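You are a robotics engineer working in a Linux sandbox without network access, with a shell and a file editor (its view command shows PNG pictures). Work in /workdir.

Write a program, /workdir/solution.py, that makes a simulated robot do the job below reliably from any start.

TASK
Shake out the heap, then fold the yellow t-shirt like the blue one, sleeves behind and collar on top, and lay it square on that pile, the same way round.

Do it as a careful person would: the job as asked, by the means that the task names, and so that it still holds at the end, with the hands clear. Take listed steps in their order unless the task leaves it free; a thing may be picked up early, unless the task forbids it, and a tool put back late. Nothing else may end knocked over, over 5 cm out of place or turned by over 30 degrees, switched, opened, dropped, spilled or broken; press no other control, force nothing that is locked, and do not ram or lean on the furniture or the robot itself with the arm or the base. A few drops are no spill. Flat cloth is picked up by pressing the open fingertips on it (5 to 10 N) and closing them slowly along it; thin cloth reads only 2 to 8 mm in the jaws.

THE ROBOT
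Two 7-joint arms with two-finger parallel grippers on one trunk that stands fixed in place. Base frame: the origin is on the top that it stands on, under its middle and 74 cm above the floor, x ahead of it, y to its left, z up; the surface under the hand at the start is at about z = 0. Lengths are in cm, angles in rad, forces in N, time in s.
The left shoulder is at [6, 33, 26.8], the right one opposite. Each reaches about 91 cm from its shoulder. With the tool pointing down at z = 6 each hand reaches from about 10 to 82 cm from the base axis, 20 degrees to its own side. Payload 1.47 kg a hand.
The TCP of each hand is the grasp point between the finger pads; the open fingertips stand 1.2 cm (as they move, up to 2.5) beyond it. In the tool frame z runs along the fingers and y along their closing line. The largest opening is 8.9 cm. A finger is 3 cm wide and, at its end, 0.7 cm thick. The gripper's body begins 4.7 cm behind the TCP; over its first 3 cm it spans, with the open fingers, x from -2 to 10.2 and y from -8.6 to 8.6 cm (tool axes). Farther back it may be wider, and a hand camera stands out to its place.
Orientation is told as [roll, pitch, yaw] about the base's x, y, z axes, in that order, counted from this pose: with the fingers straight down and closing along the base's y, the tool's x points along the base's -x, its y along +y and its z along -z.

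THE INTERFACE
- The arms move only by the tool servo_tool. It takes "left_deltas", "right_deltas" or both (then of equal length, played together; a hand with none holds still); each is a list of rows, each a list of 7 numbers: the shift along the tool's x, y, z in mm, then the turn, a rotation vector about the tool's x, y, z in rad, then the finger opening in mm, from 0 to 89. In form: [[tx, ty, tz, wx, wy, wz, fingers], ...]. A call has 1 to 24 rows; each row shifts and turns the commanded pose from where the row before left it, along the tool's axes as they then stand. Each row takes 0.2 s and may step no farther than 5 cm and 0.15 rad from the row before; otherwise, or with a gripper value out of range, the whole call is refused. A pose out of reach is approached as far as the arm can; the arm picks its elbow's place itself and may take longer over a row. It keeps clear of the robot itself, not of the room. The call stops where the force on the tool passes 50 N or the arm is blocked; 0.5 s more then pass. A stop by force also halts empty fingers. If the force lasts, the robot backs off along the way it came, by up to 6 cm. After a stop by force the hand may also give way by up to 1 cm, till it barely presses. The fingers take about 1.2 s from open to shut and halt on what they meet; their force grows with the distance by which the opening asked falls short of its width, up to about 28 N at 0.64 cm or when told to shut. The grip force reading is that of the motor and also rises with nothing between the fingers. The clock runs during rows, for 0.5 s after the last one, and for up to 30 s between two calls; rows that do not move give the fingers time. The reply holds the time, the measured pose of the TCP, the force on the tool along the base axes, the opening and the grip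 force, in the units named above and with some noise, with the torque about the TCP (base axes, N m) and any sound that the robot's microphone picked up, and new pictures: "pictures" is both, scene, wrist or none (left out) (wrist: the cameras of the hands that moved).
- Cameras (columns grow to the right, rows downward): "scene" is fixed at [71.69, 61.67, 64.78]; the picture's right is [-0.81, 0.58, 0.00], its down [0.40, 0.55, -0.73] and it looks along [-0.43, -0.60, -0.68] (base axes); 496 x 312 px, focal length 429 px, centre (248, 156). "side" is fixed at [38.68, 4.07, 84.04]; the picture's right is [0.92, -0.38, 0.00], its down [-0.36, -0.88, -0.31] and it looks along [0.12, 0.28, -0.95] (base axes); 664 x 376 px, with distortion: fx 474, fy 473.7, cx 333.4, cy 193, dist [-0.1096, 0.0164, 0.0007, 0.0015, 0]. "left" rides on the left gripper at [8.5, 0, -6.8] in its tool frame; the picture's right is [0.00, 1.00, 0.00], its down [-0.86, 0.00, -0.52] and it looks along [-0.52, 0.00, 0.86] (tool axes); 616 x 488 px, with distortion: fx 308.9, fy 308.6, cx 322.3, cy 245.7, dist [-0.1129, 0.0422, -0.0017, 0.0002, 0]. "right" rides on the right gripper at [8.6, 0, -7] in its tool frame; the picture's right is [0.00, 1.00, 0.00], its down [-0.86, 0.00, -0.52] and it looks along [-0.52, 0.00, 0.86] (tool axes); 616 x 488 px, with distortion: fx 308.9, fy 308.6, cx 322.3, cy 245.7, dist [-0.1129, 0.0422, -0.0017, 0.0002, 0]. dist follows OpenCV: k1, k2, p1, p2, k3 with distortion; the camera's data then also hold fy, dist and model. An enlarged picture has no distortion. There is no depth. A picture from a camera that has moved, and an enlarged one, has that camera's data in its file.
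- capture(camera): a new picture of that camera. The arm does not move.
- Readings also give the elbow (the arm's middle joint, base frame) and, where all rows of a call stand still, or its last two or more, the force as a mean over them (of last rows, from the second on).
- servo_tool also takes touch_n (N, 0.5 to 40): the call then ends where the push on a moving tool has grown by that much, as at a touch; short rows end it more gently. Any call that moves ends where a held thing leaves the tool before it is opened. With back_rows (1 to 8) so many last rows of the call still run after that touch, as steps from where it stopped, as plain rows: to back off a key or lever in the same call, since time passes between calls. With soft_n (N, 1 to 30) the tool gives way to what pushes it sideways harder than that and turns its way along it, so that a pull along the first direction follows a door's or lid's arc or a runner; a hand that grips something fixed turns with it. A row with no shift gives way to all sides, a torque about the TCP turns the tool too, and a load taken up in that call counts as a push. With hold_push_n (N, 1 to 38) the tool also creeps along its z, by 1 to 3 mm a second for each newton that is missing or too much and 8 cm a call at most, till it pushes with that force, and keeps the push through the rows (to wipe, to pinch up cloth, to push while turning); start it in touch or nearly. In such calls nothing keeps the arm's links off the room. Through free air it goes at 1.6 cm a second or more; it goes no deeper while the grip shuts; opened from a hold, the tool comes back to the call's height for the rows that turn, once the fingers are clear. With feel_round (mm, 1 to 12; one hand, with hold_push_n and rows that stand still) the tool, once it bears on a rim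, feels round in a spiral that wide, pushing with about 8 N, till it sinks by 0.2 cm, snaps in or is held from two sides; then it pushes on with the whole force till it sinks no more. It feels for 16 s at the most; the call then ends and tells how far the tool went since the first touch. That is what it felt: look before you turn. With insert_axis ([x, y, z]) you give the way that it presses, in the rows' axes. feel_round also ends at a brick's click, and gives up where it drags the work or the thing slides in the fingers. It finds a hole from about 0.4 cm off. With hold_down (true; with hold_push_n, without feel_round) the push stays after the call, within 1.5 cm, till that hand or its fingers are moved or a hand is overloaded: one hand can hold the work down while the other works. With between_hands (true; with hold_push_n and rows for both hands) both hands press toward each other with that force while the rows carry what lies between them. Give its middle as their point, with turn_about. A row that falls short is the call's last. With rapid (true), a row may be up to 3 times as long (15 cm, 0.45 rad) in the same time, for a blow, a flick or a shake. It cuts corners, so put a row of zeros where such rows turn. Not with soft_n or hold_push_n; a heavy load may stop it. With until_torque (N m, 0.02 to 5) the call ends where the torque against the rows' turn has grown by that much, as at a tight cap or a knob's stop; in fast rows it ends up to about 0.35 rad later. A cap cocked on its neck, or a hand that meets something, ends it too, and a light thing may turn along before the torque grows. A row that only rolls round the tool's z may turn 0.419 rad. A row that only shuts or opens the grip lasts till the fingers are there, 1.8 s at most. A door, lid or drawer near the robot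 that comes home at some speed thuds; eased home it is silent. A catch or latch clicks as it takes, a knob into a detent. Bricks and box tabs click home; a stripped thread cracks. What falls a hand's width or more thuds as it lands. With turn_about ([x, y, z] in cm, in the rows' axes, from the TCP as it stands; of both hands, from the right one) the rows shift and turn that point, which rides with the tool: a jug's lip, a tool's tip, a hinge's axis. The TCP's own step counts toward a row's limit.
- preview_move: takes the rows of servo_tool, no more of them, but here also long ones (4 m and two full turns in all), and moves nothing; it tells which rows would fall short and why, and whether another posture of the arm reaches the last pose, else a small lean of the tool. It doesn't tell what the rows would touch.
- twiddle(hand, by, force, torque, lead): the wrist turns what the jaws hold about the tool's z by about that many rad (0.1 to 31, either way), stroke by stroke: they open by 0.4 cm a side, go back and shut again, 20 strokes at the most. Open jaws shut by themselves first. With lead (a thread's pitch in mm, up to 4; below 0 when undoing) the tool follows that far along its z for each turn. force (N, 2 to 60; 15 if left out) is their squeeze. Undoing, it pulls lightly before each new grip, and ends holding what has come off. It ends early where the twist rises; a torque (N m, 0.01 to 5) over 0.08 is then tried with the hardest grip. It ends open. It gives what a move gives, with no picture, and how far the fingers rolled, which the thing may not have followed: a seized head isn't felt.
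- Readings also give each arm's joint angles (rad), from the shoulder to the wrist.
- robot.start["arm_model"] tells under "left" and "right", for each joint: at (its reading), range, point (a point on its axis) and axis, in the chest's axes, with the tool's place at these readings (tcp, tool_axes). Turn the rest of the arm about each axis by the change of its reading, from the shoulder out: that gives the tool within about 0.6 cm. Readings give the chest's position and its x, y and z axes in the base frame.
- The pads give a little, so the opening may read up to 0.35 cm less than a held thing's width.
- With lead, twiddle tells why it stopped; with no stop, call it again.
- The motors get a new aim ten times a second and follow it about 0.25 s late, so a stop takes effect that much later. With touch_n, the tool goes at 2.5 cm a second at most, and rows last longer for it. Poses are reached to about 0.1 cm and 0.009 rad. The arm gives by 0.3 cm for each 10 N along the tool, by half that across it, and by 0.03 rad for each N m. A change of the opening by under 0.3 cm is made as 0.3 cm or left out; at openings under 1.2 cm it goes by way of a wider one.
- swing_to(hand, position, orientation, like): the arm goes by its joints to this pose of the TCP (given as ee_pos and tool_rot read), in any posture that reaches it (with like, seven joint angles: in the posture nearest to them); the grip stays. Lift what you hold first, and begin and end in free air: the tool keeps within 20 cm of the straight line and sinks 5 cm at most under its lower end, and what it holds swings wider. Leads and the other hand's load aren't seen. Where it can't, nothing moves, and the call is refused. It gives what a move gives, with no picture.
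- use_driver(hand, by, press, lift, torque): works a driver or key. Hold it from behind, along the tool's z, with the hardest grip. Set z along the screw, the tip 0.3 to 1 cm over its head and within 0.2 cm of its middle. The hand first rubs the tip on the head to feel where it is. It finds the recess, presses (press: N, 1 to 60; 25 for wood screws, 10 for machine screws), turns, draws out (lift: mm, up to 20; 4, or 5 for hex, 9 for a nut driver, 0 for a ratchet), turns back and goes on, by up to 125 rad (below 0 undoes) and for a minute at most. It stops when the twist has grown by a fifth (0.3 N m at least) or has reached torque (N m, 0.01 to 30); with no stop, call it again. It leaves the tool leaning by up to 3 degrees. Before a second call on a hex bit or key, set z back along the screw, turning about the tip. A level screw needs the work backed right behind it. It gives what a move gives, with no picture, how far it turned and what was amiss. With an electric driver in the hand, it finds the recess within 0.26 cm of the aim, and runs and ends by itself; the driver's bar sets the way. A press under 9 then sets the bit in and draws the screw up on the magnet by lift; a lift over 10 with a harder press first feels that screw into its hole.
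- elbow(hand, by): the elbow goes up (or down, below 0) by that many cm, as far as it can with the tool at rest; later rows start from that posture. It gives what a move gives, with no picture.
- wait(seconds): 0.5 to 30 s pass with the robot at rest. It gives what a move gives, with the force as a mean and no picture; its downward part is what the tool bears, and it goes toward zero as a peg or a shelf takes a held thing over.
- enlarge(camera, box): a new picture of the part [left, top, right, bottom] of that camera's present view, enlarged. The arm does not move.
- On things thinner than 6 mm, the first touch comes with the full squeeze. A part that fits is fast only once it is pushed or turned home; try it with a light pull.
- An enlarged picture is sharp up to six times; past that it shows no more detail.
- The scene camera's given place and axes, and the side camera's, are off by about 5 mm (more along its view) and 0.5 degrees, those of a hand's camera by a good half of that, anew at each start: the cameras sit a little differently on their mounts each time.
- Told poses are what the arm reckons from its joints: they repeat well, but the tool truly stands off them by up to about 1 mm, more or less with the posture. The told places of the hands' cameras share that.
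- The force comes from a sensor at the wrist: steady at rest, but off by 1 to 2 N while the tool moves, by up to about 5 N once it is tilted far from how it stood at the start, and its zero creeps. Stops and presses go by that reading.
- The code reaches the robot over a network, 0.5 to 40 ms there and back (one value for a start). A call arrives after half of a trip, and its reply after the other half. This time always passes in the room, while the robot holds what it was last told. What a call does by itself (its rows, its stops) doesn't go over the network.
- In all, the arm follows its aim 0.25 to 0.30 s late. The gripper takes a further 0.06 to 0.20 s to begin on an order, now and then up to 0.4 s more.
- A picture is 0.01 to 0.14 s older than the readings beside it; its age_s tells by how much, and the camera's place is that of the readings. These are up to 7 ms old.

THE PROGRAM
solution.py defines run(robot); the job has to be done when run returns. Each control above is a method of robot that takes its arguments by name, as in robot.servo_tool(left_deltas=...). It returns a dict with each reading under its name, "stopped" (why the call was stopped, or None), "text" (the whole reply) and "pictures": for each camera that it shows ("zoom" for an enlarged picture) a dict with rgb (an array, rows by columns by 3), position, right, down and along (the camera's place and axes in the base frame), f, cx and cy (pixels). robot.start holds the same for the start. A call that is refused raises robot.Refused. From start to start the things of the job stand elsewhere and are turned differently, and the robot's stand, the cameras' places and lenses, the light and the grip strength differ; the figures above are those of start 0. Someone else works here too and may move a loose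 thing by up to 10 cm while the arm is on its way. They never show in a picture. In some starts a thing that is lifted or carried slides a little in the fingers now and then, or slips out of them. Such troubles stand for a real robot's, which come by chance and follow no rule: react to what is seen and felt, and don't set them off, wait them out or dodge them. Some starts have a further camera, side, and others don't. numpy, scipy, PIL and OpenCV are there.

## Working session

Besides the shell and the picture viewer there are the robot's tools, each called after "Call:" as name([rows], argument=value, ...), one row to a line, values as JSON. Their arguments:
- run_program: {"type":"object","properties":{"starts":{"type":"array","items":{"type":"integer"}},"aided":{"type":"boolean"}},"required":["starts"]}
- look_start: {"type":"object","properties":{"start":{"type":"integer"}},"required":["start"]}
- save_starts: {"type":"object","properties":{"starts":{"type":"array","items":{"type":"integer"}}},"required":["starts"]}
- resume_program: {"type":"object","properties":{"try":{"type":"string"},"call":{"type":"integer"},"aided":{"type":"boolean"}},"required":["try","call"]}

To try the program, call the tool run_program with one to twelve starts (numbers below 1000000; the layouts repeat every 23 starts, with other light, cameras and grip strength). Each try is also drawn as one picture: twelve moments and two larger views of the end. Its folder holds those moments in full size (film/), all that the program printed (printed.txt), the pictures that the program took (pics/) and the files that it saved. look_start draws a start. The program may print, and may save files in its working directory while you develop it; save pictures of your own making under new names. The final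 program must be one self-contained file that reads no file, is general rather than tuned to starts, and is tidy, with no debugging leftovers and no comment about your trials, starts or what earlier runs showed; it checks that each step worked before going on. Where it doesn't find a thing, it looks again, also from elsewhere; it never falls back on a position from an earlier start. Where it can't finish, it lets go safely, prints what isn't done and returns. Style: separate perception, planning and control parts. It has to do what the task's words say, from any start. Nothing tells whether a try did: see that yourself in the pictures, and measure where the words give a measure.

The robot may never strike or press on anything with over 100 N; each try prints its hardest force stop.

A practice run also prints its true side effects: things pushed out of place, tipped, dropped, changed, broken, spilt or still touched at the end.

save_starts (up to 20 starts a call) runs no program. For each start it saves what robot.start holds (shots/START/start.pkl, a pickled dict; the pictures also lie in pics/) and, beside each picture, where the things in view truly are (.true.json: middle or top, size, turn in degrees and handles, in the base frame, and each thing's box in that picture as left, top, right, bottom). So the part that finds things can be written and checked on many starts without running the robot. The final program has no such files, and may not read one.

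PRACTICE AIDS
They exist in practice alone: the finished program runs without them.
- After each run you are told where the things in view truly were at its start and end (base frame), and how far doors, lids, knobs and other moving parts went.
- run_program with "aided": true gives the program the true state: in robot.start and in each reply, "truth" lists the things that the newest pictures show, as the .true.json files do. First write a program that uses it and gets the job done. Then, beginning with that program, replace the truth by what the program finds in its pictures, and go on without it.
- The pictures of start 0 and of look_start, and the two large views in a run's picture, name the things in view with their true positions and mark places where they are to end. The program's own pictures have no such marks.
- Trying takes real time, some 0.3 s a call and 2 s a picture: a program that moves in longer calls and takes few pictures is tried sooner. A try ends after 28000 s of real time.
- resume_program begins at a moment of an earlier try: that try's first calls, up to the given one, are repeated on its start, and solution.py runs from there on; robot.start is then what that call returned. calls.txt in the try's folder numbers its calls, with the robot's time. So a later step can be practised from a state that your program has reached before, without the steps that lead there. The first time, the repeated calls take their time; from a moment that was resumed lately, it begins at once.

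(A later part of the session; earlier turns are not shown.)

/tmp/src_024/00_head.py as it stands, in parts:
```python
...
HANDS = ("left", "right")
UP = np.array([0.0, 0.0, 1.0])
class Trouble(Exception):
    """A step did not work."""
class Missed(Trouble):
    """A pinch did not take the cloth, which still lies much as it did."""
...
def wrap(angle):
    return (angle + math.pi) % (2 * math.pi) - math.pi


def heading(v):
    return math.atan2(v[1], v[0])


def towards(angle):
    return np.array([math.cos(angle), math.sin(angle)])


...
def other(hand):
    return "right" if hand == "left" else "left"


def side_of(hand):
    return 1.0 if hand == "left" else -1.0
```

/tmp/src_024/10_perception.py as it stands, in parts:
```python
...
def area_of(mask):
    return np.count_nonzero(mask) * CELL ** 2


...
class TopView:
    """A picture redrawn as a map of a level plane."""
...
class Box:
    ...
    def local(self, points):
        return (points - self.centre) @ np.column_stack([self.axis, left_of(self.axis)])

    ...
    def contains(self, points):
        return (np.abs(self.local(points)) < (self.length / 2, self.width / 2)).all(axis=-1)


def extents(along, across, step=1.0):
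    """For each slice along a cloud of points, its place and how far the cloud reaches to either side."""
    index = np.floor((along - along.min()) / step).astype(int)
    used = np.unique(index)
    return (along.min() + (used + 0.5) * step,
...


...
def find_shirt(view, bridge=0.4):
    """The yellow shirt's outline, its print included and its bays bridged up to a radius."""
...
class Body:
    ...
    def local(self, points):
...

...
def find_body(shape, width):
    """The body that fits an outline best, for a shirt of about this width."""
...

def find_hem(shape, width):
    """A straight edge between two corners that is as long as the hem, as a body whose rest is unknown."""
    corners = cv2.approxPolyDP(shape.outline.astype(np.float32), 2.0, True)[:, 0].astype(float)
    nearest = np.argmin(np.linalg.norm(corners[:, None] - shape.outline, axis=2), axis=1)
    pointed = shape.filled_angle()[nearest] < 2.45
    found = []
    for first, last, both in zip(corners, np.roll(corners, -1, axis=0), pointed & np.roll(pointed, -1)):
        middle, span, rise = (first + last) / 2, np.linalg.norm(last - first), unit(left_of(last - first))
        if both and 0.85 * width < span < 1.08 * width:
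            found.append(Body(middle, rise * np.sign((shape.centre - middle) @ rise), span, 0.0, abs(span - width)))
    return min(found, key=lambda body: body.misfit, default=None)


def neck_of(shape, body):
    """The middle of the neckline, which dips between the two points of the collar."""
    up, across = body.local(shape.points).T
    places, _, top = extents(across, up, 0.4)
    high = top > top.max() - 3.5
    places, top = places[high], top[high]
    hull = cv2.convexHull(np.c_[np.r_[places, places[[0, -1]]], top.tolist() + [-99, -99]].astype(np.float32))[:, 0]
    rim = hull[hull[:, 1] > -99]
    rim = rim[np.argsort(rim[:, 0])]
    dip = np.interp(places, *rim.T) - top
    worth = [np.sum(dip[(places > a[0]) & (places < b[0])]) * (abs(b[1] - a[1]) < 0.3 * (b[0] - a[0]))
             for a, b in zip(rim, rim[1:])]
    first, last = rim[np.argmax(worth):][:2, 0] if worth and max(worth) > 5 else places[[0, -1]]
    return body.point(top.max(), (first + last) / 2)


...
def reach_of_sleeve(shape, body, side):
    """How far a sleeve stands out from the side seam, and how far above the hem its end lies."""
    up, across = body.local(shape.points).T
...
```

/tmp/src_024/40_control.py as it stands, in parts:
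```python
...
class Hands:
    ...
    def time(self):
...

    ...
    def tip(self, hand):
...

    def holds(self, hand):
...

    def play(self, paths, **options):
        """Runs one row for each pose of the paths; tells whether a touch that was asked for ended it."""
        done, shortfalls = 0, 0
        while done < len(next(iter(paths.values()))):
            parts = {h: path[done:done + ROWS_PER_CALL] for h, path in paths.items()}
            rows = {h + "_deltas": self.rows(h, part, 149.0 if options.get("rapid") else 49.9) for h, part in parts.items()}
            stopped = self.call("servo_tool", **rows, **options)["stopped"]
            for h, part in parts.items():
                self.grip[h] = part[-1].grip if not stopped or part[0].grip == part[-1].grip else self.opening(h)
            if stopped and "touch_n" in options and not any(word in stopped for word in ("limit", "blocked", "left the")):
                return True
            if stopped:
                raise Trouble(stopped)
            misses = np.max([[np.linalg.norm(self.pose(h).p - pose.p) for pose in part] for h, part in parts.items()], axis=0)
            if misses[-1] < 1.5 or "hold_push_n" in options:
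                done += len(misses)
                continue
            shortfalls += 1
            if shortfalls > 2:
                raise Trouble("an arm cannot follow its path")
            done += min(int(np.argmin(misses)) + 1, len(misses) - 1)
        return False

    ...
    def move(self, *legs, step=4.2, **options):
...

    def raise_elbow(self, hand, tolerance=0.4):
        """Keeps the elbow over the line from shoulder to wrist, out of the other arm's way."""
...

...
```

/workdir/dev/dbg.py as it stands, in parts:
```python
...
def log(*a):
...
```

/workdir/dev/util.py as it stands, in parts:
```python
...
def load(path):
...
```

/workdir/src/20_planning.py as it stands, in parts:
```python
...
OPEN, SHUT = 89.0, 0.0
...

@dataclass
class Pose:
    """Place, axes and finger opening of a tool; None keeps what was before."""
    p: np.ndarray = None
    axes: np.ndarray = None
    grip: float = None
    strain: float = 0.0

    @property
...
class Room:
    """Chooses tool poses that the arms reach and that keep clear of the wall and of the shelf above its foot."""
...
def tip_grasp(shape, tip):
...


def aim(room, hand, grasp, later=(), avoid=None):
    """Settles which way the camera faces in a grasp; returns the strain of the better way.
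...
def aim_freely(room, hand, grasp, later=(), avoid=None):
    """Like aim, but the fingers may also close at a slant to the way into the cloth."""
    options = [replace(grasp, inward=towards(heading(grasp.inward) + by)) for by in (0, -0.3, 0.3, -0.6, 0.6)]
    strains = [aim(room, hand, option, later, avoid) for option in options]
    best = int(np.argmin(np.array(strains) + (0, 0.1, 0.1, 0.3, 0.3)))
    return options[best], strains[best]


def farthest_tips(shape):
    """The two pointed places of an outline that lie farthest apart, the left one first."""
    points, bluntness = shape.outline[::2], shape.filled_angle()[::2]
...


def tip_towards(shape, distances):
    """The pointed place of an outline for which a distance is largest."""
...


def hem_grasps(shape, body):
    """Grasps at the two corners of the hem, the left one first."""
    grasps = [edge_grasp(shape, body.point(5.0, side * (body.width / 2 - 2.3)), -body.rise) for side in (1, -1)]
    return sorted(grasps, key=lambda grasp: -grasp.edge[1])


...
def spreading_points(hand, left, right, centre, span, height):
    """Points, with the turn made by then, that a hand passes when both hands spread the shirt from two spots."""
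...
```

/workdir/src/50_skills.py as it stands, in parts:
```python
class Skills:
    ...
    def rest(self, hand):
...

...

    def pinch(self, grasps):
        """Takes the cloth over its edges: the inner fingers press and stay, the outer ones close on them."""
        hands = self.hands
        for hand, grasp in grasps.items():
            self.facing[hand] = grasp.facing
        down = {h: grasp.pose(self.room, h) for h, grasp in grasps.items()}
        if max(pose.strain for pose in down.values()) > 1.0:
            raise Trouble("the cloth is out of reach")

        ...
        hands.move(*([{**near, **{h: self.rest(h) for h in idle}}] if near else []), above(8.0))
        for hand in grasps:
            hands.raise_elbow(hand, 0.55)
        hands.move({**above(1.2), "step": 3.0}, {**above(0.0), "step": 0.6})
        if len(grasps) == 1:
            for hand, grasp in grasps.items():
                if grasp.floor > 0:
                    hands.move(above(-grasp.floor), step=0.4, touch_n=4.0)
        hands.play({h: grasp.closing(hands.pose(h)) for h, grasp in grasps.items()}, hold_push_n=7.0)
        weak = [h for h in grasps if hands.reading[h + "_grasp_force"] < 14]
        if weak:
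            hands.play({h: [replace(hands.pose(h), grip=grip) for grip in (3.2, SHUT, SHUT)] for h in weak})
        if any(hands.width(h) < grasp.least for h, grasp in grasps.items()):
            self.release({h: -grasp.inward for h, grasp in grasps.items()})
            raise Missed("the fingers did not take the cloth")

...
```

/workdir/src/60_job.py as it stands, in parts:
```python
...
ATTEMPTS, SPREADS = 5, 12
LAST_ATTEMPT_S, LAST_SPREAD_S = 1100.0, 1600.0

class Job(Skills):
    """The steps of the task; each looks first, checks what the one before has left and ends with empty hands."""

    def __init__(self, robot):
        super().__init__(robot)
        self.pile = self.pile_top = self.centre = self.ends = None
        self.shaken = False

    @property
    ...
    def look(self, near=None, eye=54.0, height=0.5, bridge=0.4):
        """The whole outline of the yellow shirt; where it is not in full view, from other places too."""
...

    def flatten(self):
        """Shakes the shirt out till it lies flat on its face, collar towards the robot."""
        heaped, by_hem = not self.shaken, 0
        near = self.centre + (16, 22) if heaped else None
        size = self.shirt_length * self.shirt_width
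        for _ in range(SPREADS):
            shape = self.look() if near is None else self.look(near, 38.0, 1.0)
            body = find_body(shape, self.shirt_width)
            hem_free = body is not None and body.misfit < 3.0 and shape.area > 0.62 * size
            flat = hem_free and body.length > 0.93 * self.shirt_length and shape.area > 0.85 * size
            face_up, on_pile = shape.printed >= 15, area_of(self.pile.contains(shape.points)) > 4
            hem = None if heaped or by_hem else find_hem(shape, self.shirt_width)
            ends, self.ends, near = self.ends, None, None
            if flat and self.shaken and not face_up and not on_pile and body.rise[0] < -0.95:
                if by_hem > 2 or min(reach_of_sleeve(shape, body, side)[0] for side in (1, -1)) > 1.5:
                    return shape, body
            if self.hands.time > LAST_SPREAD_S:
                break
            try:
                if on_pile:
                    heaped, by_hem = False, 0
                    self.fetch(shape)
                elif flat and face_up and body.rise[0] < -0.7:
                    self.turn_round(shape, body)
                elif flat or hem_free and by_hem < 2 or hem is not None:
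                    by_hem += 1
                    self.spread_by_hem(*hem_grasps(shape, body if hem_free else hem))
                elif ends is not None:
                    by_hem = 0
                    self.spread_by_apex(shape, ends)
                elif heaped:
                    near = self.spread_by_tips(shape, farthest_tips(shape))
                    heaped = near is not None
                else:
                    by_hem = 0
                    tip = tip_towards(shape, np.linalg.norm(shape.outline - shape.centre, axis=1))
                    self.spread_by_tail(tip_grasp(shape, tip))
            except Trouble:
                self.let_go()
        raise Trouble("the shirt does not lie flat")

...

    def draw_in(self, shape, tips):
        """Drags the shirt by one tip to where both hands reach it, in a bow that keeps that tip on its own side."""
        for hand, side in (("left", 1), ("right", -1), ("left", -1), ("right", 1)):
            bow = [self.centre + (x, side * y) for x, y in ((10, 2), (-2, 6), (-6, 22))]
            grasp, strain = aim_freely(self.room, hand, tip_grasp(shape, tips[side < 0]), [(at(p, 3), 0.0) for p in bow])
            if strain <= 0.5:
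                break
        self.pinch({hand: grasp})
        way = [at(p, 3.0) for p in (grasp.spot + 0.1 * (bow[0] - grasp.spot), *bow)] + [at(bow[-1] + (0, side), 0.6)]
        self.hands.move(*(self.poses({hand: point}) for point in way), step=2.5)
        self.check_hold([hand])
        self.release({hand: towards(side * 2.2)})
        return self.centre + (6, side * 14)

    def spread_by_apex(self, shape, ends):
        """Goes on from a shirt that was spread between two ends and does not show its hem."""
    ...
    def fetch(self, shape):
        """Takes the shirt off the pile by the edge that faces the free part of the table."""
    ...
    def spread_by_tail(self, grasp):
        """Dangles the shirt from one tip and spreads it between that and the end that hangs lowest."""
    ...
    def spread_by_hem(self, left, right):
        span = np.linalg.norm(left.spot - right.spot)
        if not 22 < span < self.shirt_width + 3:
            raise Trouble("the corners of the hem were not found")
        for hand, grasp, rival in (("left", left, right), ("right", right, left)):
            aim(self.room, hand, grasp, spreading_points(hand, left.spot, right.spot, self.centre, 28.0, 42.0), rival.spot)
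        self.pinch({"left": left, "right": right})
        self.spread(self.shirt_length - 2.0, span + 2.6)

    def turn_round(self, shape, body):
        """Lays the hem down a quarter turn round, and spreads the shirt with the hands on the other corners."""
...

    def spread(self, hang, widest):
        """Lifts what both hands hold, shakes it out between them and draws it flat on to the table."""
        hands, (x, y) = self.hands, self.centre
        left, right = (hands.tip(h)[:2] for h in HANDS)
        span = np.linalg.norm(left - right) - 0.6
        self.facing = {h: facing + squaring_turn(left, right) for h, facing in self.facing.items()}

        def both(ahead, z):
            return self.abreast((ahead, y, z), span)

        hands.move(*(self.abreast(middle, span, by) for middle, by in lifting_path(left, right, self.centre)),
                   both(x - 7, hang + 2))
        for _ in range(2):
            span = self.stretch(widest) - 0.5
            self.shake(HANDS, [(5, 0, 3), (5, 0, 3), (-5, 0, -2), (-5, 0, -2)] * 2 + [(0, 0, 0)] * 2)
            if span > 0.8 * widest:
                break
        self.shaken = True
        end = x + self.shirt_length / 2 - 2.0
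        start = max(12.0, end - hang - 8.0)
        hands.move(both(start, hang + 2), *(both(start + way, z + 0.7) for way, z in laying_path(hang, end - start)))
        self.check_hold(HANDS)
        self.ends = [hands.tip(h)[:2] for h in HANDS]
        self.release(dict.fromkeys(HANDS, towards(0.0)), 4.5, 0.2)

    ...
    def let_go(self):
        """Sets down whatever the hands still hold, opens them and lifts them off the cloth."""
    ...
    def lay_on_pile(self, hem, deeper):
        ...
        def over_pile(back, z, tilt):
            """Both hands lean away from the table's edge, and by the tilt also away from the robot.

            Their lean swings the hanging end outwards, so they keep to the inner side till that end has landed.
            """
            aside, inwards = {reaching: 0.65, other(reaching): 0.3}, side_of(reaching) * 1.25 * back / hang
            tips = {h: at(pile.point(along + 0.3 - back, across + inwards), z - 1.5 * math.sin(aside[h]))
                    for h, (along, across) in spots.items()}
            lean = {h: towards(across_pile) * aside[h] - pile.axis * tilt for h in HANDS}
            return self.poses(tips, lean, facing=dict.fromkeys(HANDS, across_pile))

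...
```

```bash
cd /workdir && cp -r src /tmp/src_025 && python3 - <<'E'
def sub(f,a,b):
    s=open(f).read(); assert s.count(a)==1,(f,a,s.count(a)); open(f,'w').write(s.replace(a,b))
def cut(f,a,b,new=''):
    s=open(f).read(); i=s.index(a); j=s.index(b,i); open(f,'w').write(s[:i]+new+s[j:])
V,P,C,S,J='src/10_perception.py','src/20_planning.py','src/40_control.py','src/50_skills.py','src/60_job.py'
cut(V,'def find_hem(','def neck_of(')
s=open(V).read()
open(V,'w').write(s.rstrip('\n')+'''


def lies_evenly(shape, body):
    """Whether both sleeves of a flat shirt show and its shoulders mirror each other."""
    up, across = body.local(shape.points).T
    places, _, top = extents(across - body.local(neck_of(shape, body))[1], up, 0.4)
    out = np.arange(1.0, 0.42 * body.width, 0.5)
    difference = np.interp(out, places, top) - np.interp(-out, places, top)
    difference -= out * (difference @ out) / (out @ out)
    return math.sqrt(np.mean(difference ** 2)) < 0.65 and all(reach_of_sleeve(shape, body, side)[0] > 1.5 for side in (1, -1))
''')
sub(P,'''    """Like aim, but the fingers may also close at a slant to the way into the cloth."""
    options = [replace(grasp, inward=towards(heading(grasp.inward) + by)) for by in (0, -0.3, 0.3, -0.6, 0.6)]
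''','''    """Like aim, but the fingers may also close at a slant to the way into the cloth.

    Fingers that have to lean touch with their hind corners only, so they are set that much further on.
    """
    options = [replace(grasp, inward=towards(heading(grasp.inward) + by)) for by in (0, -0.3, 0.3, -0.6, 0.6)]
    for option in options:
        aim(room, hand, option, avoid=avoid)
        option.edge = option.edge + 2.0 * option.pose(room, hand).lean
''')
sub(P,'''def hem_grasps(shape, body):''','''def sleeve_tips(shape):
    """The ends of the sleeves of a shirt that was drawn away from the robot by its hem, the left one first."""
    return [tip_towards(shape, shape.outline @ towards(side * 2.0)) for side in (1, -1)]


def hem_grasps(shape, body):''')
sub(C,'''            for h, part in parts.items():
                self.grip[h]''','''            if stopped and "left the tool" in stopped and all(pose.grip > SHUT for part in parts.values() for pose in part):
                stopped = None
            for h, part in parts.items():
                self.grip[h]''')
sub(C,'''tells whether a touch that was asked for ended it."""''','''tells whether a touch that was asked for ended it.

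        Where an arm falls short, or open fingers merely part from the cloth, the rest of the path is run again.
        """''')
cut(S,'    def pinch(self, grasps):','        hands.play({h: grasp.closing','''    def lower_on(self, grasps):
        """Brings the open fingers down on their grasps, by way of a place from which the elbows stay up."""
        hands = self.hands
        down = {h: grasp.pose(self.room, h) for h, grasp in grasps.items()}
        if max(pose.strain for pose in down.values()) > 1.0:
            raise Trouble("the cloth is out of reach")

        def above(by):
            return {h: replace(pose, p=pose.p + UP * by) for h, pose in down.items()}

        idle = {h: self.rest(h) for h in HANDS if h not in grasps and not hands.holds(h)}
        near = {h: self.room.pose(h, (np.clip(pose.p[0], 28, 48), pose.p[1] + side_of(h) * 7, 21), grasps[h].facing,
                                  grip=pose.grip)
                for h, pose in down.items() if np.linalg.norm(hands.pose(h).p - pose.p) > 20}
        for leg in ([{**near, **idle}] if near else []) + [above(8.0)]:
            hands.move(leg)
            for hand in grasps:
                hands.raise_elbow(hand, 0.55)
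        hands.move({**above(1.2), "step": 3.0}, {**above(0.0), "step": 0.6})
        floor = max(grasp.floor for grasp in grasps.values())
        if floor > 0:
            hands.move(above(-floor), step=0.4, touch_n=4.0)

    def pinch(self, grasps):
        """Takes the cloth over its edges: the inner fingers press and stay, the outer ones close on them."""
        hands = self.hands
        self.facing.update({h: grasp.facing for h, grasp in grasps.items()})
        try:
            self.lower_on(grasps)
        except Trouble as trouble:
            raise Missed(str(trouble)) from trouble
''')
cut(J,'    def flatten(self):','    def draw_in(','''    def flatten(self):
        """Shakes the shirt out till it lies flat on its face, collar towards the robot."""
        near = None if self.shaken else self.centre + (16, 22)
        size, rounds, failures = self.shirt_length * self.shirt_width, 0, 0
        for _ in range(SPREADS):
            shape = self.look() if near is None else self.look(near, 38.0, 1.0)
            body = find_body(shape, self.shirt_width)
            hem_free = body is not None and body.misfit < 2.2 and shape.area > 0.62 * size
            flat = hem_free and body.length > 0.93 * self.shirt_length and shape.area > 0.85 * size
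            face_up, on_pile = shape.printed >= 15, area_of(self.pile.contains(shape.points)) > 4
            before, self.laid, near = self.laid, None, None
            if flat and self.shaken and not face_up and not on_pile and body.rise[0] < -0.95:
                if rounds > 2 or lies_evenly(shape, body):
                    return shape, body
            if self.hands.time > LAST_SPREAD_S:
                break
            try:
                if on_pile:
                    self.fetch(shape)
                elif failures % 3 == 2:
                    self.spread_by_tail(tip_grasp(shape, outermost_tip(shape)))
                elif flat and face_up and body.rise[0] < -0.7:
                    self.turn_round(shape, body)
                elif before is not None and before.by_hem:
                    self.spread_by_tips(shape, sleeve_tips(shape))
                elif hem_free:
                    self.spread_by_hem(*hem_grasps(shape, body))
                    rounds += 1
                elif before is not None:
                    self.spread_by_apex(shape, before.ends)
                elif not self.shaken:
                    near = (self.draw_in if failures else self.spread_by_tips)(shape, farthest_tips(shape))
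                else:
                    self.spread_by_tail(tip_grasp(shape, outermost_tip(shape)))
                failures = 0
            except Trouble:
                failures += 1
                self.let_go()
        raise Trouble("the shirt does not lie flat")

    def spread_by_tips(self, shape, tips):
        """Spreads the shirt between two tips, or, if they are out of reach, draws it in and tells where to."""
        left, right = (tip_grasp(shape, tip) for tip in tips)
        grasps = {}
        for hand, grasp, rival in (("left", left, right), ("right", right, left)):
            later = spreading_points(hand, left.spot, right.spot, self.centre, 36.0, 35.0)
            grasps[hand], strain = aim_freely(self.room, hand, grasp, later, rival.spot)
            if strain > 0.5:
                return self.draw_in(shape, tips)
        self.pinch(grasps)
        self.spread(0.8 * self.shirt_length, 1.25 * self.shirt_length)
        return None

''')
sub(P,'''def sleeve_tips(shape):''','''def outermost_tip(shape):
    return tip_towards(shape, np.linalg.norm(shape.outline - shape.centre, axis=1))


def sleeve_tips(shape):''')
sub(J,'''class Job(Skills):''','''@dataclass
class Laid:
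    """Where the hands let go of the shirt when they last spread it, and whether they held its hem."""
    ends: list
    by_hem: bool


class Job(Skills):''')
sub(J,"self.centre = self.ends = None","self.centre = self.laid = None")
sub(J,"self.spread(self.shirt_length - 2.0, span + 2.6)","self.spread(self.shirt_length - 2.0, span + 2.6, by_hem=True)")
sub(J,"def spread(self, hang, widest):","def spread(self, hang, widest, by_hem=False):")
sub(J,"self.ends = [hands.tip(h)[:2] for h in HANDS]","self.laid = Laid([hands.tip(h)[:2] for h in HANDS], by_hem)")
sub(J,"        self.ends = None\n","")
sub(J,"side_of(reaching) * 1.25 * back / hang","side_of(reaching) * (0.2 + 0.8 * back / hang)")
E
grep -n "ends" src/60_job.py | head -20; cat > /tmp/t7.py <<'E'
import sys,ast,time; sys.path.insert(0,'/workdir/dev')
from lib import *
from multiprocessing import Pool
def one(d):
    L=open(d+'/log.txt').read().splitlines()
    p=[l for l in L if l.startswith('pile')]
    wall=float(p[0].split("wall")[1].split()[0]); c=ast.literal_eval(re.findall(r'\[.*?\]',p[0])[0])
    room=Room({"left":np.array([6,33,26.8]),"right":np.array([6,-33,26.8])},wall); centre=np.array([min(wall,72)-34.5,np.clip(c[1]+43,0,8)])
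    pic,g,_=pickle.load(open(d+'/v01_look.pkl','rb'))[:3]; sh=find_shirt(TopView(pic,1.0,Pose(*g)))
    left,right=(tip_grasp(sh,t) for t in farthest_tips(sh)); out=[]; t0=time.process_time()
    for hand,grasp,rival in (("left",left,right),("right",right,left)):
        g,s=aim_freely(room,hand,grasp,spreading_points(hand,left.spot,right.spot,centre,36.,35.),rival.spot)
        out+=[hand[0],round(s,1),round(float(np.linalg.norm(g.pose(room,hand).lean)),2),round(wrap(heading(g.inward)-heading(grasp.inward)),1)]
    return int(d[-2:])%23,d[5:],*out,round(time.process_time()-t0,1)
with Pool(8) as p:
    for r in sorted(p.map(one,glob.glob('runs/02[45]_*')+glob.glob('runs/016_*'))): print(*r)
E
python3 /tmp/t7.py | paste - -
```

```text
12:    ends: list
17:    """The steps of the task; each looks first, checks what the one before has left and ends with empty hands."""
126:                    self.spread_by_apex(shape, before.ends)
164:    def spread_by_apex(self, shape, ends):
165:        """Goes on from a shirt that was spread between two ends and does not show its hem."""
166:        depths = np.abs((shape.outline - ends[0]) @ left_of(unit(ends[1] - ends[0])))
168:        if depths.max() > 0.55 * self.shirt_length and np.linalg.norm(ends[1] - ends[0]) > 0.95 * self.shirt_length:
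323:    def fold_over(self, grasps, ends):
326:        paths = {h: folding_path(grasp.spot, ends[h]) for h, grasp in grasps.items()}
330:        self.release({h: unit(ends[h][:2] - grasp.spot) for h, grasp in grasps.items()})
0 024_start46 l 0.0 0.0 0.0 r 0.0 0.2 0.0 0.3	1 016_start24 l 0.0 0.0 0.0 r 0.0 0.15 0.0 0.3
1 024_start47 l 0.0 0.0 0.0 r 0.0 0.15 0.0 0.3	2 016_start25 l 0.0 0.0 0.0 r 2.2 0.6 0.3 0.3
2 024_start48 l 0.0 0.0 0.0 r 2.2 0.6 0.3 0.3	3 016_start26 l 0.0 0.0 0.0 r 0.0 0.2 0.0 0.2
3 024_start49 l 0.0 0.5 0.0 r 0.0 0.15 0.0 0.2	4 016_start27 l 0.0 0.0 0.0 r 12.7 0.6 -0.3 0.2
4 024_start50 l 0.0 0.0 0.0 r 0.0 0.6 0.6 0.3	5 016_start28 l 0.0 0.0 0.0 r 0.0 0.4 0.3 0.2
6 016_start29 l 0.0 0.0 0.0 r 4.1 0.6 0.6 0.2	6 024_start52 l 0.0 0.0 0.0 r 11.6 0.6 0.0 0.2
7 016_start30 l 0.0 0.0 0.0 r 0.0 0.15 0.0 0.2	8 016_start31 l 0.0 0.0 0.0 r 0.0 0.6 0.6 0.2
8 024_start54 l 0.0 0.0 0.0 r 0.0 0.6 0.6 0.2	9 016_start32 l 0.0 0.0 0.0 r 0.0 0.3 0.0 0.3
9 025_start55 l 0.0 0.0 0.0 r 0.0 0.35 0.0 0.2	10 016_start33 l 0.0 0.0 0.0 r 0.0 0.6 0.0 0.2
10 025_start56 l 0.0 0.0 0.0 r 0.0 0.6 0.0 0.2	11 016_start34 l 0.0 0.0 0.0 r 0.0 0.0 0.0 0.2
11 025_start57 l 0.0 0.0 0.0 r 0.0 0.0 0.0 0.2	12 016_start35 l 0.0 0.0 0.0 r 0.0 0.6 0.0 0.2
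12 025_start58 l 0.0 0.0 0.0 r 0.0 0.6 0.0 0.3	13 024_start36 l 0.0 0.0 0.0 r 0.0 0.2 0.0 0.3
13 025_start59 l 0.0 0.0 0.0 r 0.0 0.25 0.0 0.2	14 024_start37 l 0.0 0.0 0.0 r 0.0 0.55 0.6 0.2
14 025_start60 l 0.0 0.0 0.0 r 0.0 0.55 0.6 0.2	15 024_start38 l 0.0 0.0 0.0 r 0.6 0.6 0.0 0.2
15 025_start61 l 0.0 0.0 0.0 r 5.6 0.6 -0.3 0.2	16 024_start39 l 0.0 0.0 0.0 r 0.0 0.25 0.0 0.2
16 025_start62 l 0.0 0.0 0.0 r 0.0 0.25 0.0 0.2	17 025_start63 l 0.0 0.0 0.0 r 0.0 0.55 0.6 0.2
18 025_start64 l 0.0 0.0 0.0 r 0.0 0.55 0.0 0.2	19 025_start65 l 0.0 0.0 0.0 r 0.0 0.55 0.0 0.2
20 025_start66 l 0.0 0.0 0.0 r 0.0 0.3 0.0 0.2	21 024_start44 l 0.0 0.0 0.0 r 0.0 0.4 0.0 0.3
```

```bash
cd /workdir && ls && cat mk.sh && wc -l src/*.py && cat dev/e11.py && cat dev/dbg2.py | head -60
```

```text
__pycache__
dev
mk.sh
pics
runs
shots
solution.py
src
start0
view
cd /workdir; cat src/*.py dev/dbg.py $@ > solution.py; python3 -m py_compile solution.py; date
   76 src/00_head.py
  372 src/10_perception.py
  338 src/20_planning.py
  176 src/40_control.py
  114 src/50_skills.py
  442 src/60_job.py
 1518 total
LAST_ATTEMPT_S, LAST_SPREAD_S = 380.0, 620.0
if START in (55, 56):
    _flatten = Job.flatten
    def _turned(s):
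        flat = _flatten(s)
        if not hasattr(s, "turned"):
            s.turned = True
            s.turn_round(*flat)
            flat = _flatten(s)
        return flat
    Job.flatten = _turned
if START in (57, 58):
    _pat = Job.pat
    def _spoilt(s, packet):
        if not hasattr(s, "spoilt"):
            s.spoilt = True
            raise Trouble("forced redo")
        _pat(s, packet)
    Job.pat = _spoilt
def _wrap(name):
    f = getattr(Job, name)
    def g(s, *a, **k):
        log("==", name, *[x for x in a if isinstance(x, (int, float, str))])
        try: r = f(s, *a, **k)
        except Trouble as e:
            log("== trouble in", name, e); raise
        if name == "find_pile": log("pile", s.pile.centre, s.pile.axis, s.pile.length, s.pile.width, s.pile_top, "wall", s.room.wall)
        return r
    setattr(Job, name, g)
for _n in [n for n in vars(Job) if n.startswith(("spread", "draw", "fold_side", "fold_in", "find_pile", "fetch", "trail", "turn", "let_go", "set_down", "lay", "pat", "stack"))]: _wrap(_n)
_look = Job.look
def _looked(s, *a, **k):
    shape = _look(s, *a, **k)
    b = find_body(shape, s.shirt_width)
    log("== look", _views[0] + 1, "top", (s.hands.truth or {}).get("top_z"), "area", shape.area, "print", shape.printed, *(("w", b.width, "l", b.length, "m", b.misfit, "rise", b.rise, "hem", b.hem) if b else ()))
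    dump("look", shape.view, shape, truth=s.hands.truth)
    return shape
Job.look = _looked
_lap = Job.look_at_packet
def _lapped(s, near, axis, floor):
    shape, p = _lap(s, near, axis, floor)
    f = stacking_flaws(shape, p, s.pile) if floor else folding_flaws(shape, p, s.pile)
    log("check", "pile" if floor else "table", s.pile.local(p.centre) if floor else p.centre, wrap(heading(p.axis) - heading(axis)), p.length, p.width, "size/out/square/collar/front/place", np.array(list(f.values())), "top", (s.hands.truth or {}).get("top_z"))
    return shape, p
Job.look_at_packet = _lapped
_pinch = Skills.pinch
def _pinched(s, grasps):
    for h, g in grasps.items(): log("== pinch", h, g.edge, g.inward, "facing", float(g.facing))
    return _pinch(s, grasps)
Skills.pinch = _pinched
```

```bash
cd /workdir && cat src/00_head.py src/10_perception.py
```

```text
"""Shake out a crumpled t-shirt, fold it like the one on the pile and lay it on that pile.

Lengths are in cm and angles in rad, in the robot's base frame; finger openings are in mm.
"""
import math
from contextlib import suppress
from dataclasses import dataclass, replace

import cv2
import numpy as np
from scipy import ndimage, stats
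from scipy.spatial.transform import Rotation

HANDS = ("left", "right")
UP = np.array([0.0, 0.0, 1.0])


class Trouble(Exception):
    """A step did not work."""


class Missed(Trouble):
    """A pinch did not take the cloth, which still lies much as it did."""


# ----------------------------------------------------------------------------- geometry

def unit(v):
    v = np.asarray(v, float)
    return v / max(np.linalg.norm(v), 1e-9)


def wrap(angle):
    return (angle + math.pi) % (2 * math.pi) - math.pi


def heading(v):
    return math.atan2(v[1], v[0])


def towards(angle):
    return np.array([math.cos(angle), math.sin(angle)])


def left_of(v):
    return np.array([-v[1], v[0]])


def at(xy, z):
    return np.array([xy[0], xy[1], z], float)


def turn(axis, angle):
    return cv2.Rodrigues(unit(axis) * float(angle))[0]


def turn_between(a, b):
    """Rotation vector of the shortest turn from one direction to another."""
    normal = np.cross(a, b)
    return unit(normal) * math.atan2(np.linalg.norm(normal), np.dot(a, b))


def tool_axes(fingers, camera_side):
    """Axes of a tool whose fingers point one way and whose camera stands out to a side."""
    z = unit(fingers)
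    x = unit(camera_side - z * np.dot(camera_side, z))
    return np.column_stack([x, np.cross(z, x), z])


def other(hand):
    return "right" if hand == "left" else "left"


def side_of(hand):
    return 1.0 if hand == "left" else -1.0


# ----------------------------------------------------------------------------- perception

CELL = 0.2
MAP_X, MAP_Y = (0.0, 86.0), (-76.0, 60.0)


def project(picture, points):
    """Pixels at which the points show; far outside the picture for those out of its view."""
    offset = np.asarray(points, float) - picture["position"]
    depth = offset @ np.asarray(picture["along"])
    x = offset @ np.asarray(picture["right"]) / np.maximum(depth, 1e-3)
    y = offset @ np.asarray(picture["down"]) / np.maximum(depth, 1e-3)
    r2 = np.minimum(x * x + y * y, 4.0)
    k1, k2, p1, p2, k3 = picture["dist"] if picture.get("dist") is not None else np.zeros(5)
    gain = 1 + r2 * (k1 + r2 * (k2 + r2 * k3))
    u = picture["cx"] + picture["f"] * (x * gain + 2 * p1 * x * y + p2 * (r2 + 2 * x * x))
    v = picture["cy"] + picture.get("fy", picture["f"]) * (y * gain + p1 * (r2 + 2 * y * y) + 2 * p2 * x * y)
    return np.where((depth > 0.5)[..., None], np.clip(np.stack([u, v], -1), -3e3, 3e3), -3e3)


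def fingertip_reach(opening):
    """How far the fingertips stand beyond the TCP at an opening."""
    return math.sqrt(5.5 ** 2 - (opening / 20 - 0.85) ** 2) - 3.0


def hidden_by_gripper(picture, pose):
    """Mask of the pixels that a gripper in this pose covers."""
    half, tip = pose.grip / 20, fingertip_reach(pose.grip)
    parts = [[(x, s * y, z) for x in (-1.8, 1.8) for y, z in outline] for s in (-1, 1) for outline in (
        ((half - 0.2, tip + 0.2), (half + 1.0, tip + 0.2), (half - 0.2, tip - 4.2), (half + 1.9, tip - 4.2)),
        ((half - 0.2, tip - 3.6), (half + 2.8, tip - 3.6), (0.0, -6.0), (half + 4.2, -5.5)))]
    parts.append([(x, y, z) for x in (-2.6, 2.9) for y in (-6, 6) for z in (-4.5, -6.5)])
    mask = np.zeros(picture["rgb"].shape[:2], np.uint8)
    for part in parts:
        pixels = project(picture, pose.p + np.array(part) @ pose.axes.T)
        pixels = pixels[pixels[:, 0] > -3e3]
        if len(pixels) > 2:
            cv2.fillConvexPoly(mask, cv2.convexHull(pixels.astype(np.int32)), 1)
    return mask > 0


def to_cells(xy):
    xy = np.asarray(xy, float)
    return np.stack([MAP_Y[1] - xy[..., 1], MAP_X[1] - xy[..., 0]], -1) / CELL


def to_table(cells):
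    cells = np.asarray(cells, float) * CELL
    return np.stack([MAP_X[1] - cells[..., 1], MAP_Y[1] - cells[..., 0]], -1)


MAP_SHAPE = (round((MAP_X[1] - MAP_X[0]) / CELL), round((MAP_Y[1] - MAP_Y[0]) / CELL))
MAP_POINTS = to_table(np.stack(np.meshgrid(np.arange(MAP_SHAPE[1]), np.arange(MAP_SHAPE[0])), -1))


def disc(radius):
    size = 2 * round(radius / CELL) + 1
    return cv2.getStructuringElement(cv2.MORPH_ELLIPSE, (size, size))


def grown(mask, by):
    grow = cv2.dilate if by > 0 else cv2.erode
    return grow(mask.astype(np.uint8), disc(abs(by))) > 0


def largest_part(mask):
    count, labels, parts, _ = cv2.connectedComponentsWithStats(mask.astype(np.uint8))
    return labels == 1 + np.argmax(parts[1:, cv2.CC_STAT_AREA]) if count > 1 else np.zeros_like(mask, bool)


def area_of(mask):
    return np.count_nonzero(mask) * CELL ** 2


def local_mean(values, mask, radius):
    weight = cv2.GaussianBlur(mask.astype(np.float32), (0, 0), radius / CELL)
    return cv2.GaussianBlur(np.where(mask, values, 0).astype(np.float32), (0, 0), radius / CELL) / (weight + 1e-6)


class TopView:
    """A picture redrawn as a map of a level plane."""

    def __init__(self, picture, height, gripper=None):
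        self.picture, self.height, self.gripper = picture, height, gripper
        points = np.dstack([MAP_POINTS, np.full(MAP_SHAPE, height)])
        pixels = project(picture, points).astype(np.float32)
        free = np.ones(picture["rgb"].shape[:2], bool) if gripper is None else ~hidden_by_gripper(picture, gripper)
        self.rgb = cv2.remap(picture["rgb"].astype(np.float32), pixels, None, cv2.INTER_LINEAR)
        self.seen = cv2.remap(free.astype(np.float32), pixels, None, cv2.INTER_LINEAR) > 0.99
        self.r, self.g, self.b = np.moveaxis(cv2.GaussianBlur(self.rgb, (0, 0), 0.8) + 6, -1, 0)

    def warmth(self):
        return (self.r - self.g) / (self.r + self.g)

    def yellowness(self):
        score = (self.g - self.b - 1.1 * np.abs(self.r - self.g)) / (self.r + self.g + self.b + 250)
        return np.where(self.seen & ((self.warmth() > 0.012) | (self.r > 245)), score, 0)

    def blueness(self):
        return np.where(self.seen & (self.b > self.g * 1.05) & (self.b > 45), (self.b - self.r) / (self.b + self.r), 0)

    def patch(self, score, floor):
        """The largest patch that stands out in a colour score, bounded half way to what lies next to it."""
        core = largest_part(grown(score > floor, -0.6))
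        if area_of(core) < 8:
            return None
        ring = grown(core, 6.0) & ~grown(core, 3.0) & self.seen
        around = np.median(score[ring]) if ring.any() else 0.0
        loose = score > around + 0.28 * (np.percentile(score[core], 60) - around)
        inside = largest_part(grown(loose, -0.6))
        if not inside.any():
            return None
        outside = ~grown(loose, 0.4) & self.seen
        level = (local_mean(score, inside, 1.0) + local_mean(score, outside, 1.0)) / 2
        return grown(inside, 0.2) | (loose & grown(inside, 1.6) & (score > level))


class Shape:
    """The outline of a piece of cloth on the map."""

    def __init__(self, mask, view):
        self.view = view
        self.mask = ndimage.binary_fill_holes(largest_part(mask))
        contours = cv2.findContours(self.mask.astype(np.uint8), cv2.RETR_EXTERNAL, cv2.CHAIN_APPROX_NONE)[0]
        self.outline = ndimage.gaussian_filter1d(to_table(max(contours, key=len)[:, 0]), 1.0, axis=0, mode="wrap")
        self.points = MAP_POINTS[self.mask]
        self.centre = self.points.mean(axis=0)
        self.area = area_of(self.mask)
        self.cut_off = np.count_nonzero(grown(self.mask, 0.4) & ~view.seen) * CELL / 2 > 2.0

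    def inward(self, xy, radius=4.0):
        """The way into the cloth from a point of its outline."""
        return unit(self.points[np.linalg.norm(self.points - xy, axis=1) < radius].mean(axis=0) - xy)

    def filled_angle(self, radius=3.5):
        """For each point of the outline, the angle that the cloth fills round it."""
        kernel = disc(radius).astype(np.float32)
        filled = cv2.filter2D(self.mask.astype(np.float32), -1, kernel / kernel.sum())
        cells = to_cells(self.outline)
        return 2 * math.pi * ndimage.map_coordinates(filled, [cells[:, 1], cells[:, 0]], order=1)

    def edge_on(self, xy, outward):
        """Where a line leaves the cloth, judged over the width of a finger."""
        offsets = self.points - xy
        near = offsets[np.abs(offsets @ left_of(outward)) < 1.5]
        if len(near) < 20:
            raise Trouble("the cloth is not where its edge was expected")
        return xy + outward * np.median(extents(near @ left_of(outward), near @ outward, 0.3)[2])


@dataclass
class Box:
    """A rectangle on the map; its own x runs along its axis and its own y to the left of that."""
    centre: np.ndarray
    axis: np.ndarray
    length: float
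    width: float

    def local(self, points):
        return (points - self.centre) @ np.column_stack([self.axis, left_of(self.axis)])

    def point(self, along, across=0.0):
        return self.centre + self.axis * along + left_of(self.axis) * across

    def corners(self):
        return np.array([self.point(a * self.length / 2, b * self.width / 2) for a in (1, -1) for b in (1, -1)])

    def overhang(self, points):
        return float((np.abs(self.local(points)) - (self.length / 2, self.width / 2)).max(initial=-np.inf))

    def contains(self, points):
        return (np.abs(self.local(points)) < (self.length / 2, self.width / 2)).all(axis=-1)


def extents(along, across, step=1.0):
    """For each slice along a cloud of points, its place and how far the cloud reaches to either side."""
    index = np.floor((along - along.min()) / step).astype(int)
    used = np.unique(index)
    return (along.min() + (used + 0.5) * step,
            ndimage.minimum(across, index, used), ndimage.maximum(across, index, used))


def fit_box(shape, axis):
    """The rectangle that the straight parts of an outline follow, with its axis near the given one."""
    angle = cv2.minAreaRect(shape.outline.astype(np.float32))[2]
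    axis = max((towards(math.radians(angle + 90 * k)) for k in range(4)), key=lambda a: a @ axis)
    for _ in range(2):
        along, across = Box(shape.centre, axis, 0, 0).local(shape.points).T
        places, right, left = extents(along, across)
        slope = stats.theilslopes(((right + left) / 2)[2:-2], places[2:-2])[0]
        axis = unit(axis + left_of(axis) * slope)
    box = Box(shape.centre, axis, 0, 0)
    along, across = box.local(shape.points).T
    _, right, left = extents(along, across)
    _, back, front = extents(across, along)
    right, left = np.median(right), np.median(left)
    back, front = np.percentile(back, 30), np.percentile(front, 70)
    return Box(box.point((back + front) / 2, (right + left) / 2), axis, front - back, left - right)


def find_shirt(view, bridge=0.4):
    """The yellow shirt's outline, its print included and its bays bridged up to a radius."""
    yellow = view.patch(view.yellowness(), 0.06)
    if yellow is None:
        return None
    hull = cv2.fillConvexPoly(np.zeros(MAP_SHAPE, np.uint8), cv2.convexHull(cv2.findNonZero(yellow.astype(np.uint8))), 1)
    blue = (view.blueness() > 0.1) & (hull > 0)
    pale = (view.warmth() < 0.045) & (view.b > 0.72 * view.g) & (view.g > np.median(view.g[yellow])) & (hull > 0)
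    whole = cv2.morphologyEx((yellow | blue | pale).astype(np.uint8), cv2.MORPH_CLOSE, disc(bridge)) > 0
    shape = Shape(whole, view)
    shape.printed = area_of(grown(shape.mask & ~yellow, -0.4))
    return shape


def find_pile(view):
    blue = view.patch(view.blueness(), 0.2)
    return Shape(blue, view) if blue is not None and area_of(blue) > 120 else None


def height_between(first, second):
    """Height of a flat thing, from where it seems to lie in two views."""
    rays = []
    for shape in (first, second):
        eye = np.asarray(shape.view.picture["position"], float)
        slope = (shape.centre - eye[:2]) / (shape.view.height - eye[2])
        rays.append((eye[:2] - slope * eye[2], slope))
    gap, closing = rays[0][0] - rays[1][0], rays[0][1] - rays[1][1]
    return float(-(gap @ closing) / (closing @ closing))


def folded_box(shape):
    """The rectangle of a folded shirt, its axis pointing to the collar, which lies darker at one edge."""
    shade = shape.view.rgb.sum(axis=2)
    inner = grown(shape.mask, -1.0)
    creases = np.abs(local_mean(shade, inner, 0.25) - local_mean(shade, inner, 1.2))[inner]

    def collar_at(axis):
        box = fit_box(shape, axis)
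        along, across = box.local(MAP_POINTS[inner]).T
        return creases[(along > box.length / 2 - 7) & (np.abs(across) < 4.5)].mean()

    axis = fit_box(shape, towards(0)).axis
    return fit_box(shape, max((axis, left_of(axis), -axis, -left_of(axis)), key=collar_at))


def collar_offset(shape, box):
    """How far to the left of a folded shirt's middle the dark arc of its neckline lies."""
    shade = cv2.GaussianBlur(np.log(shape.view.rgb[..., :2].sum(axis=2) + 10), (0, 0), 0.7)
    low, middle = np.meshgrid(np.arange(-7, -2, CELL) + box.length / 2, np.arange(-5, 5.1, CELL))
    angles = np.linspace(-1.15, 1.15, 25)

    def on_arcs(wide, deep, shift):
        along = low[..., None] + deep - (deep + shift) * np.cos(angles)
        across = middle[..., None] + (wide + shift) * np.sin(angles)
        cells = to_cells(box.point(along[..., None], across[..., None]))
        return ndimage.map_coordinates(shade, [cells[..., 1], cells[..., 0]], order=1)

    grooves = [(on_arcs(wide, deep, 0.5) + on_arcs(wide, deep, -0.5)) / 2 - on_arcs(wide, deep, 0.0)
               for wide in (4.0, 4.6, 5.2) for deep in (3.5, 4.5, 5.5)]
    return float(middle.flat[np.argmax(np.clip(grooves, -0.02, 0.05).mean(axis=-1).max(axis=0))])


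def uncovered_pile(shape):
    """Points of the pile that show beside a shirt that lies on it."""
    return MAP_POINTS[largest_part(grown((shape.view.blueness() > 0.2) & ~shape.mask, -0.4))]


def free_depth(view):
    """How far ahead the wooden top is seen to go: up to the wall, or to the end of the view."""
    rows = np.flatnonzero((view.seen.sum(axis=1) > 100) & (MAP_POINTS[:, 0, 0] > 45))[::-1]
    if len(rows) < 20:
        return 0.0
    warmth = view.warmth()
    profile = np.array([np.median(warmth[row, view.seen[row]]) for row in rows])
    beyond = np.flatnonzero(ndimage.maximum_filter1d(profile, 7) < 0.02)
    return float(MAP_POINTS[rows[beyond[0] if len(beyond) else -1], 0, 0]) - 3 * CELL


@dataclass
class Body:
    """The body of a shirt whose hem lies free; it rises from the middle of the hem towards the collar."""
    hem: np.ndarray
    rise: np.ndarray
    width: float
    length: float
    misfit: float

    def local(self, points):
        return (points - self.hem) @ np.column_stack([self.rise, left_of(self.rise)])

    def point(self, up, across=0.0):
        return self.hem + self.rise * up + left_of(self.rise) * across


def body_along(shape, rise, width):
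    """Reads the end of an outline that lies against a direction as a hem with two side seams."""
    up, across = Body(shape.centre, rise, 0, 0, 0).local(shape.points[::3]).T
    lower = up < up.min() + 0.62 * width
    places, right, left = (part[3:-1] for part in extents(up[lower], across[lower]))
    if len(places) < 8:
        return None, 0.0
    middle, span = np.median(left + right) / 2, np.median(left - right)
    central = np.abs(across - middle) < span / 2 - 2
    if span < 10 or np.count_nonzero(central) < 300:
        return None, 0.0
    sideways, hem, top = (part[1:-1] for part in extents(across[central], up[central]))
    misfit = np.std(left) + np.std(right) + np.std(hem) + max(0.0, abs(span - width) - 0.1 * width) / 2
    skew = (np.polyfit(places, (left + right) / 2, 1)[0] - np.polyfit(sideways, hem, 1)[0]) / 2
    origin = shape.centre + rise * np.median(hem) + left_of(rise) * middle
    return Body(origin, rise, span, np.percentile(top, 80) - np.median(hem), misfit), skew


def find_body(shape, width):
    """The body that fits an outline best, for a shirt of about this width."""
    trials = [body_along(shape, towards(angle), width) for angle in np.arange(0, 2 * math.pi, 0.1)]
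    trials = [trial for trial in trials if trial[0]]
    if not trials:
        return None
    body, skew = min(trials, key=lambda trial: trial[0].misfit)
    return body_along(shape, unit(body.rise + left_of(body.rise) * np.clip(skew, -0.1, 0.1)), width)[0] or body


def neck_of(shape, body):
    """The middle of the neckline, which dips between the two points of the collar."""
    up, across = body.local(shape.points).T
    places, _, top = extents(across, up, 0.4)
    high = top > top.max() - 3.5
    places, top = places[high], top[high]
    hull = cv2.convexHull(np.c_[np.r_[places, places[[0, -1]]], top.tolist() + [-99, -99]].astype(np.float32))[:, 0]
    rim = hull[hull[:, 1] > -99]
    rim = rim[np.argsort(rim[:, 0])]
    dip = np.interp(places, *rim.T) - top
    worth = [np.sum(dip[(places > a[0]) & (places < b[0])]) * (abs(b[1] - a[1]) < 0.3 * (b[0] - a[0]))
             for a, b in zip(rim, rim[1:])]
    first, last = rim[np.argmax(worth):][:2, 0] if worth and max(worth) > 5 else places[[0, -1]]
    return body.point(top.max(), (first + last) / 2)


def refit_body(shape, body):
    """Finds a flat body again in a new outline, its axis through the middle of the neck."""
    expected = body.width
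    for _ in range(2):
        found, skew = body_along(shape, body.rise, body.width)
        if found is None or found.misfit > 8 or abs(found.width - expected) > 4.0:
            raise Trouble("the shirt does not lie as it should for the next fold")
        body = replace(found, rise=unit(found.rise + left_of(found.rise) * np.clip(skew, -0.1, 0.1)))
    return replace(body, rise=unit(neck_of(shape, body) - body.hem))


def refit_folded_body(shape, body, side, width):
    """Finds a body again of which only one side is still open, and which is about this wide now."""
    rest = refit_body(shape, replace(body, width=width))
    body = replace(body, hem=rest.point(0.0, side * (rest.width - body.width) / 2))
    return replace(body, rise=unit(neck_of(shape, body) - body.hem))


def reach_of_sleeve(shape, body, side):
    """How far a sleeve stands out from the side seam, and how far above the hem its end lies."""
    up, across = body.local(shape.points).T
    out = np.where(up > 0.5 * body.length, side * across - body.width / 2, -np.inf)
    return out.max(), up[out > out.max() - 2.5].mean()


def lies_evenly(shape, body):
    """Whether both sleeves of a flat shirt show and its shoulders mirror each other."""
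    up, across = body.local(shape.points).T
    places, _, top = extents(across - body.local(neck_of(shape, body))[1], up, 0.4)
    out = np.arange(1.0, 0.42 * body.width, 0.5)
    difference = np.interp(out, places, top) - np.interp(-out, places, top)
    difference -= out * (difference @ out) / (out @ out)
    return math.sqrt(np.mean(difference ** 2)) < 0.65 and all(reach_of_sleeve(shape, body, side)[0] > 1.5 for side in (1, -1))
```

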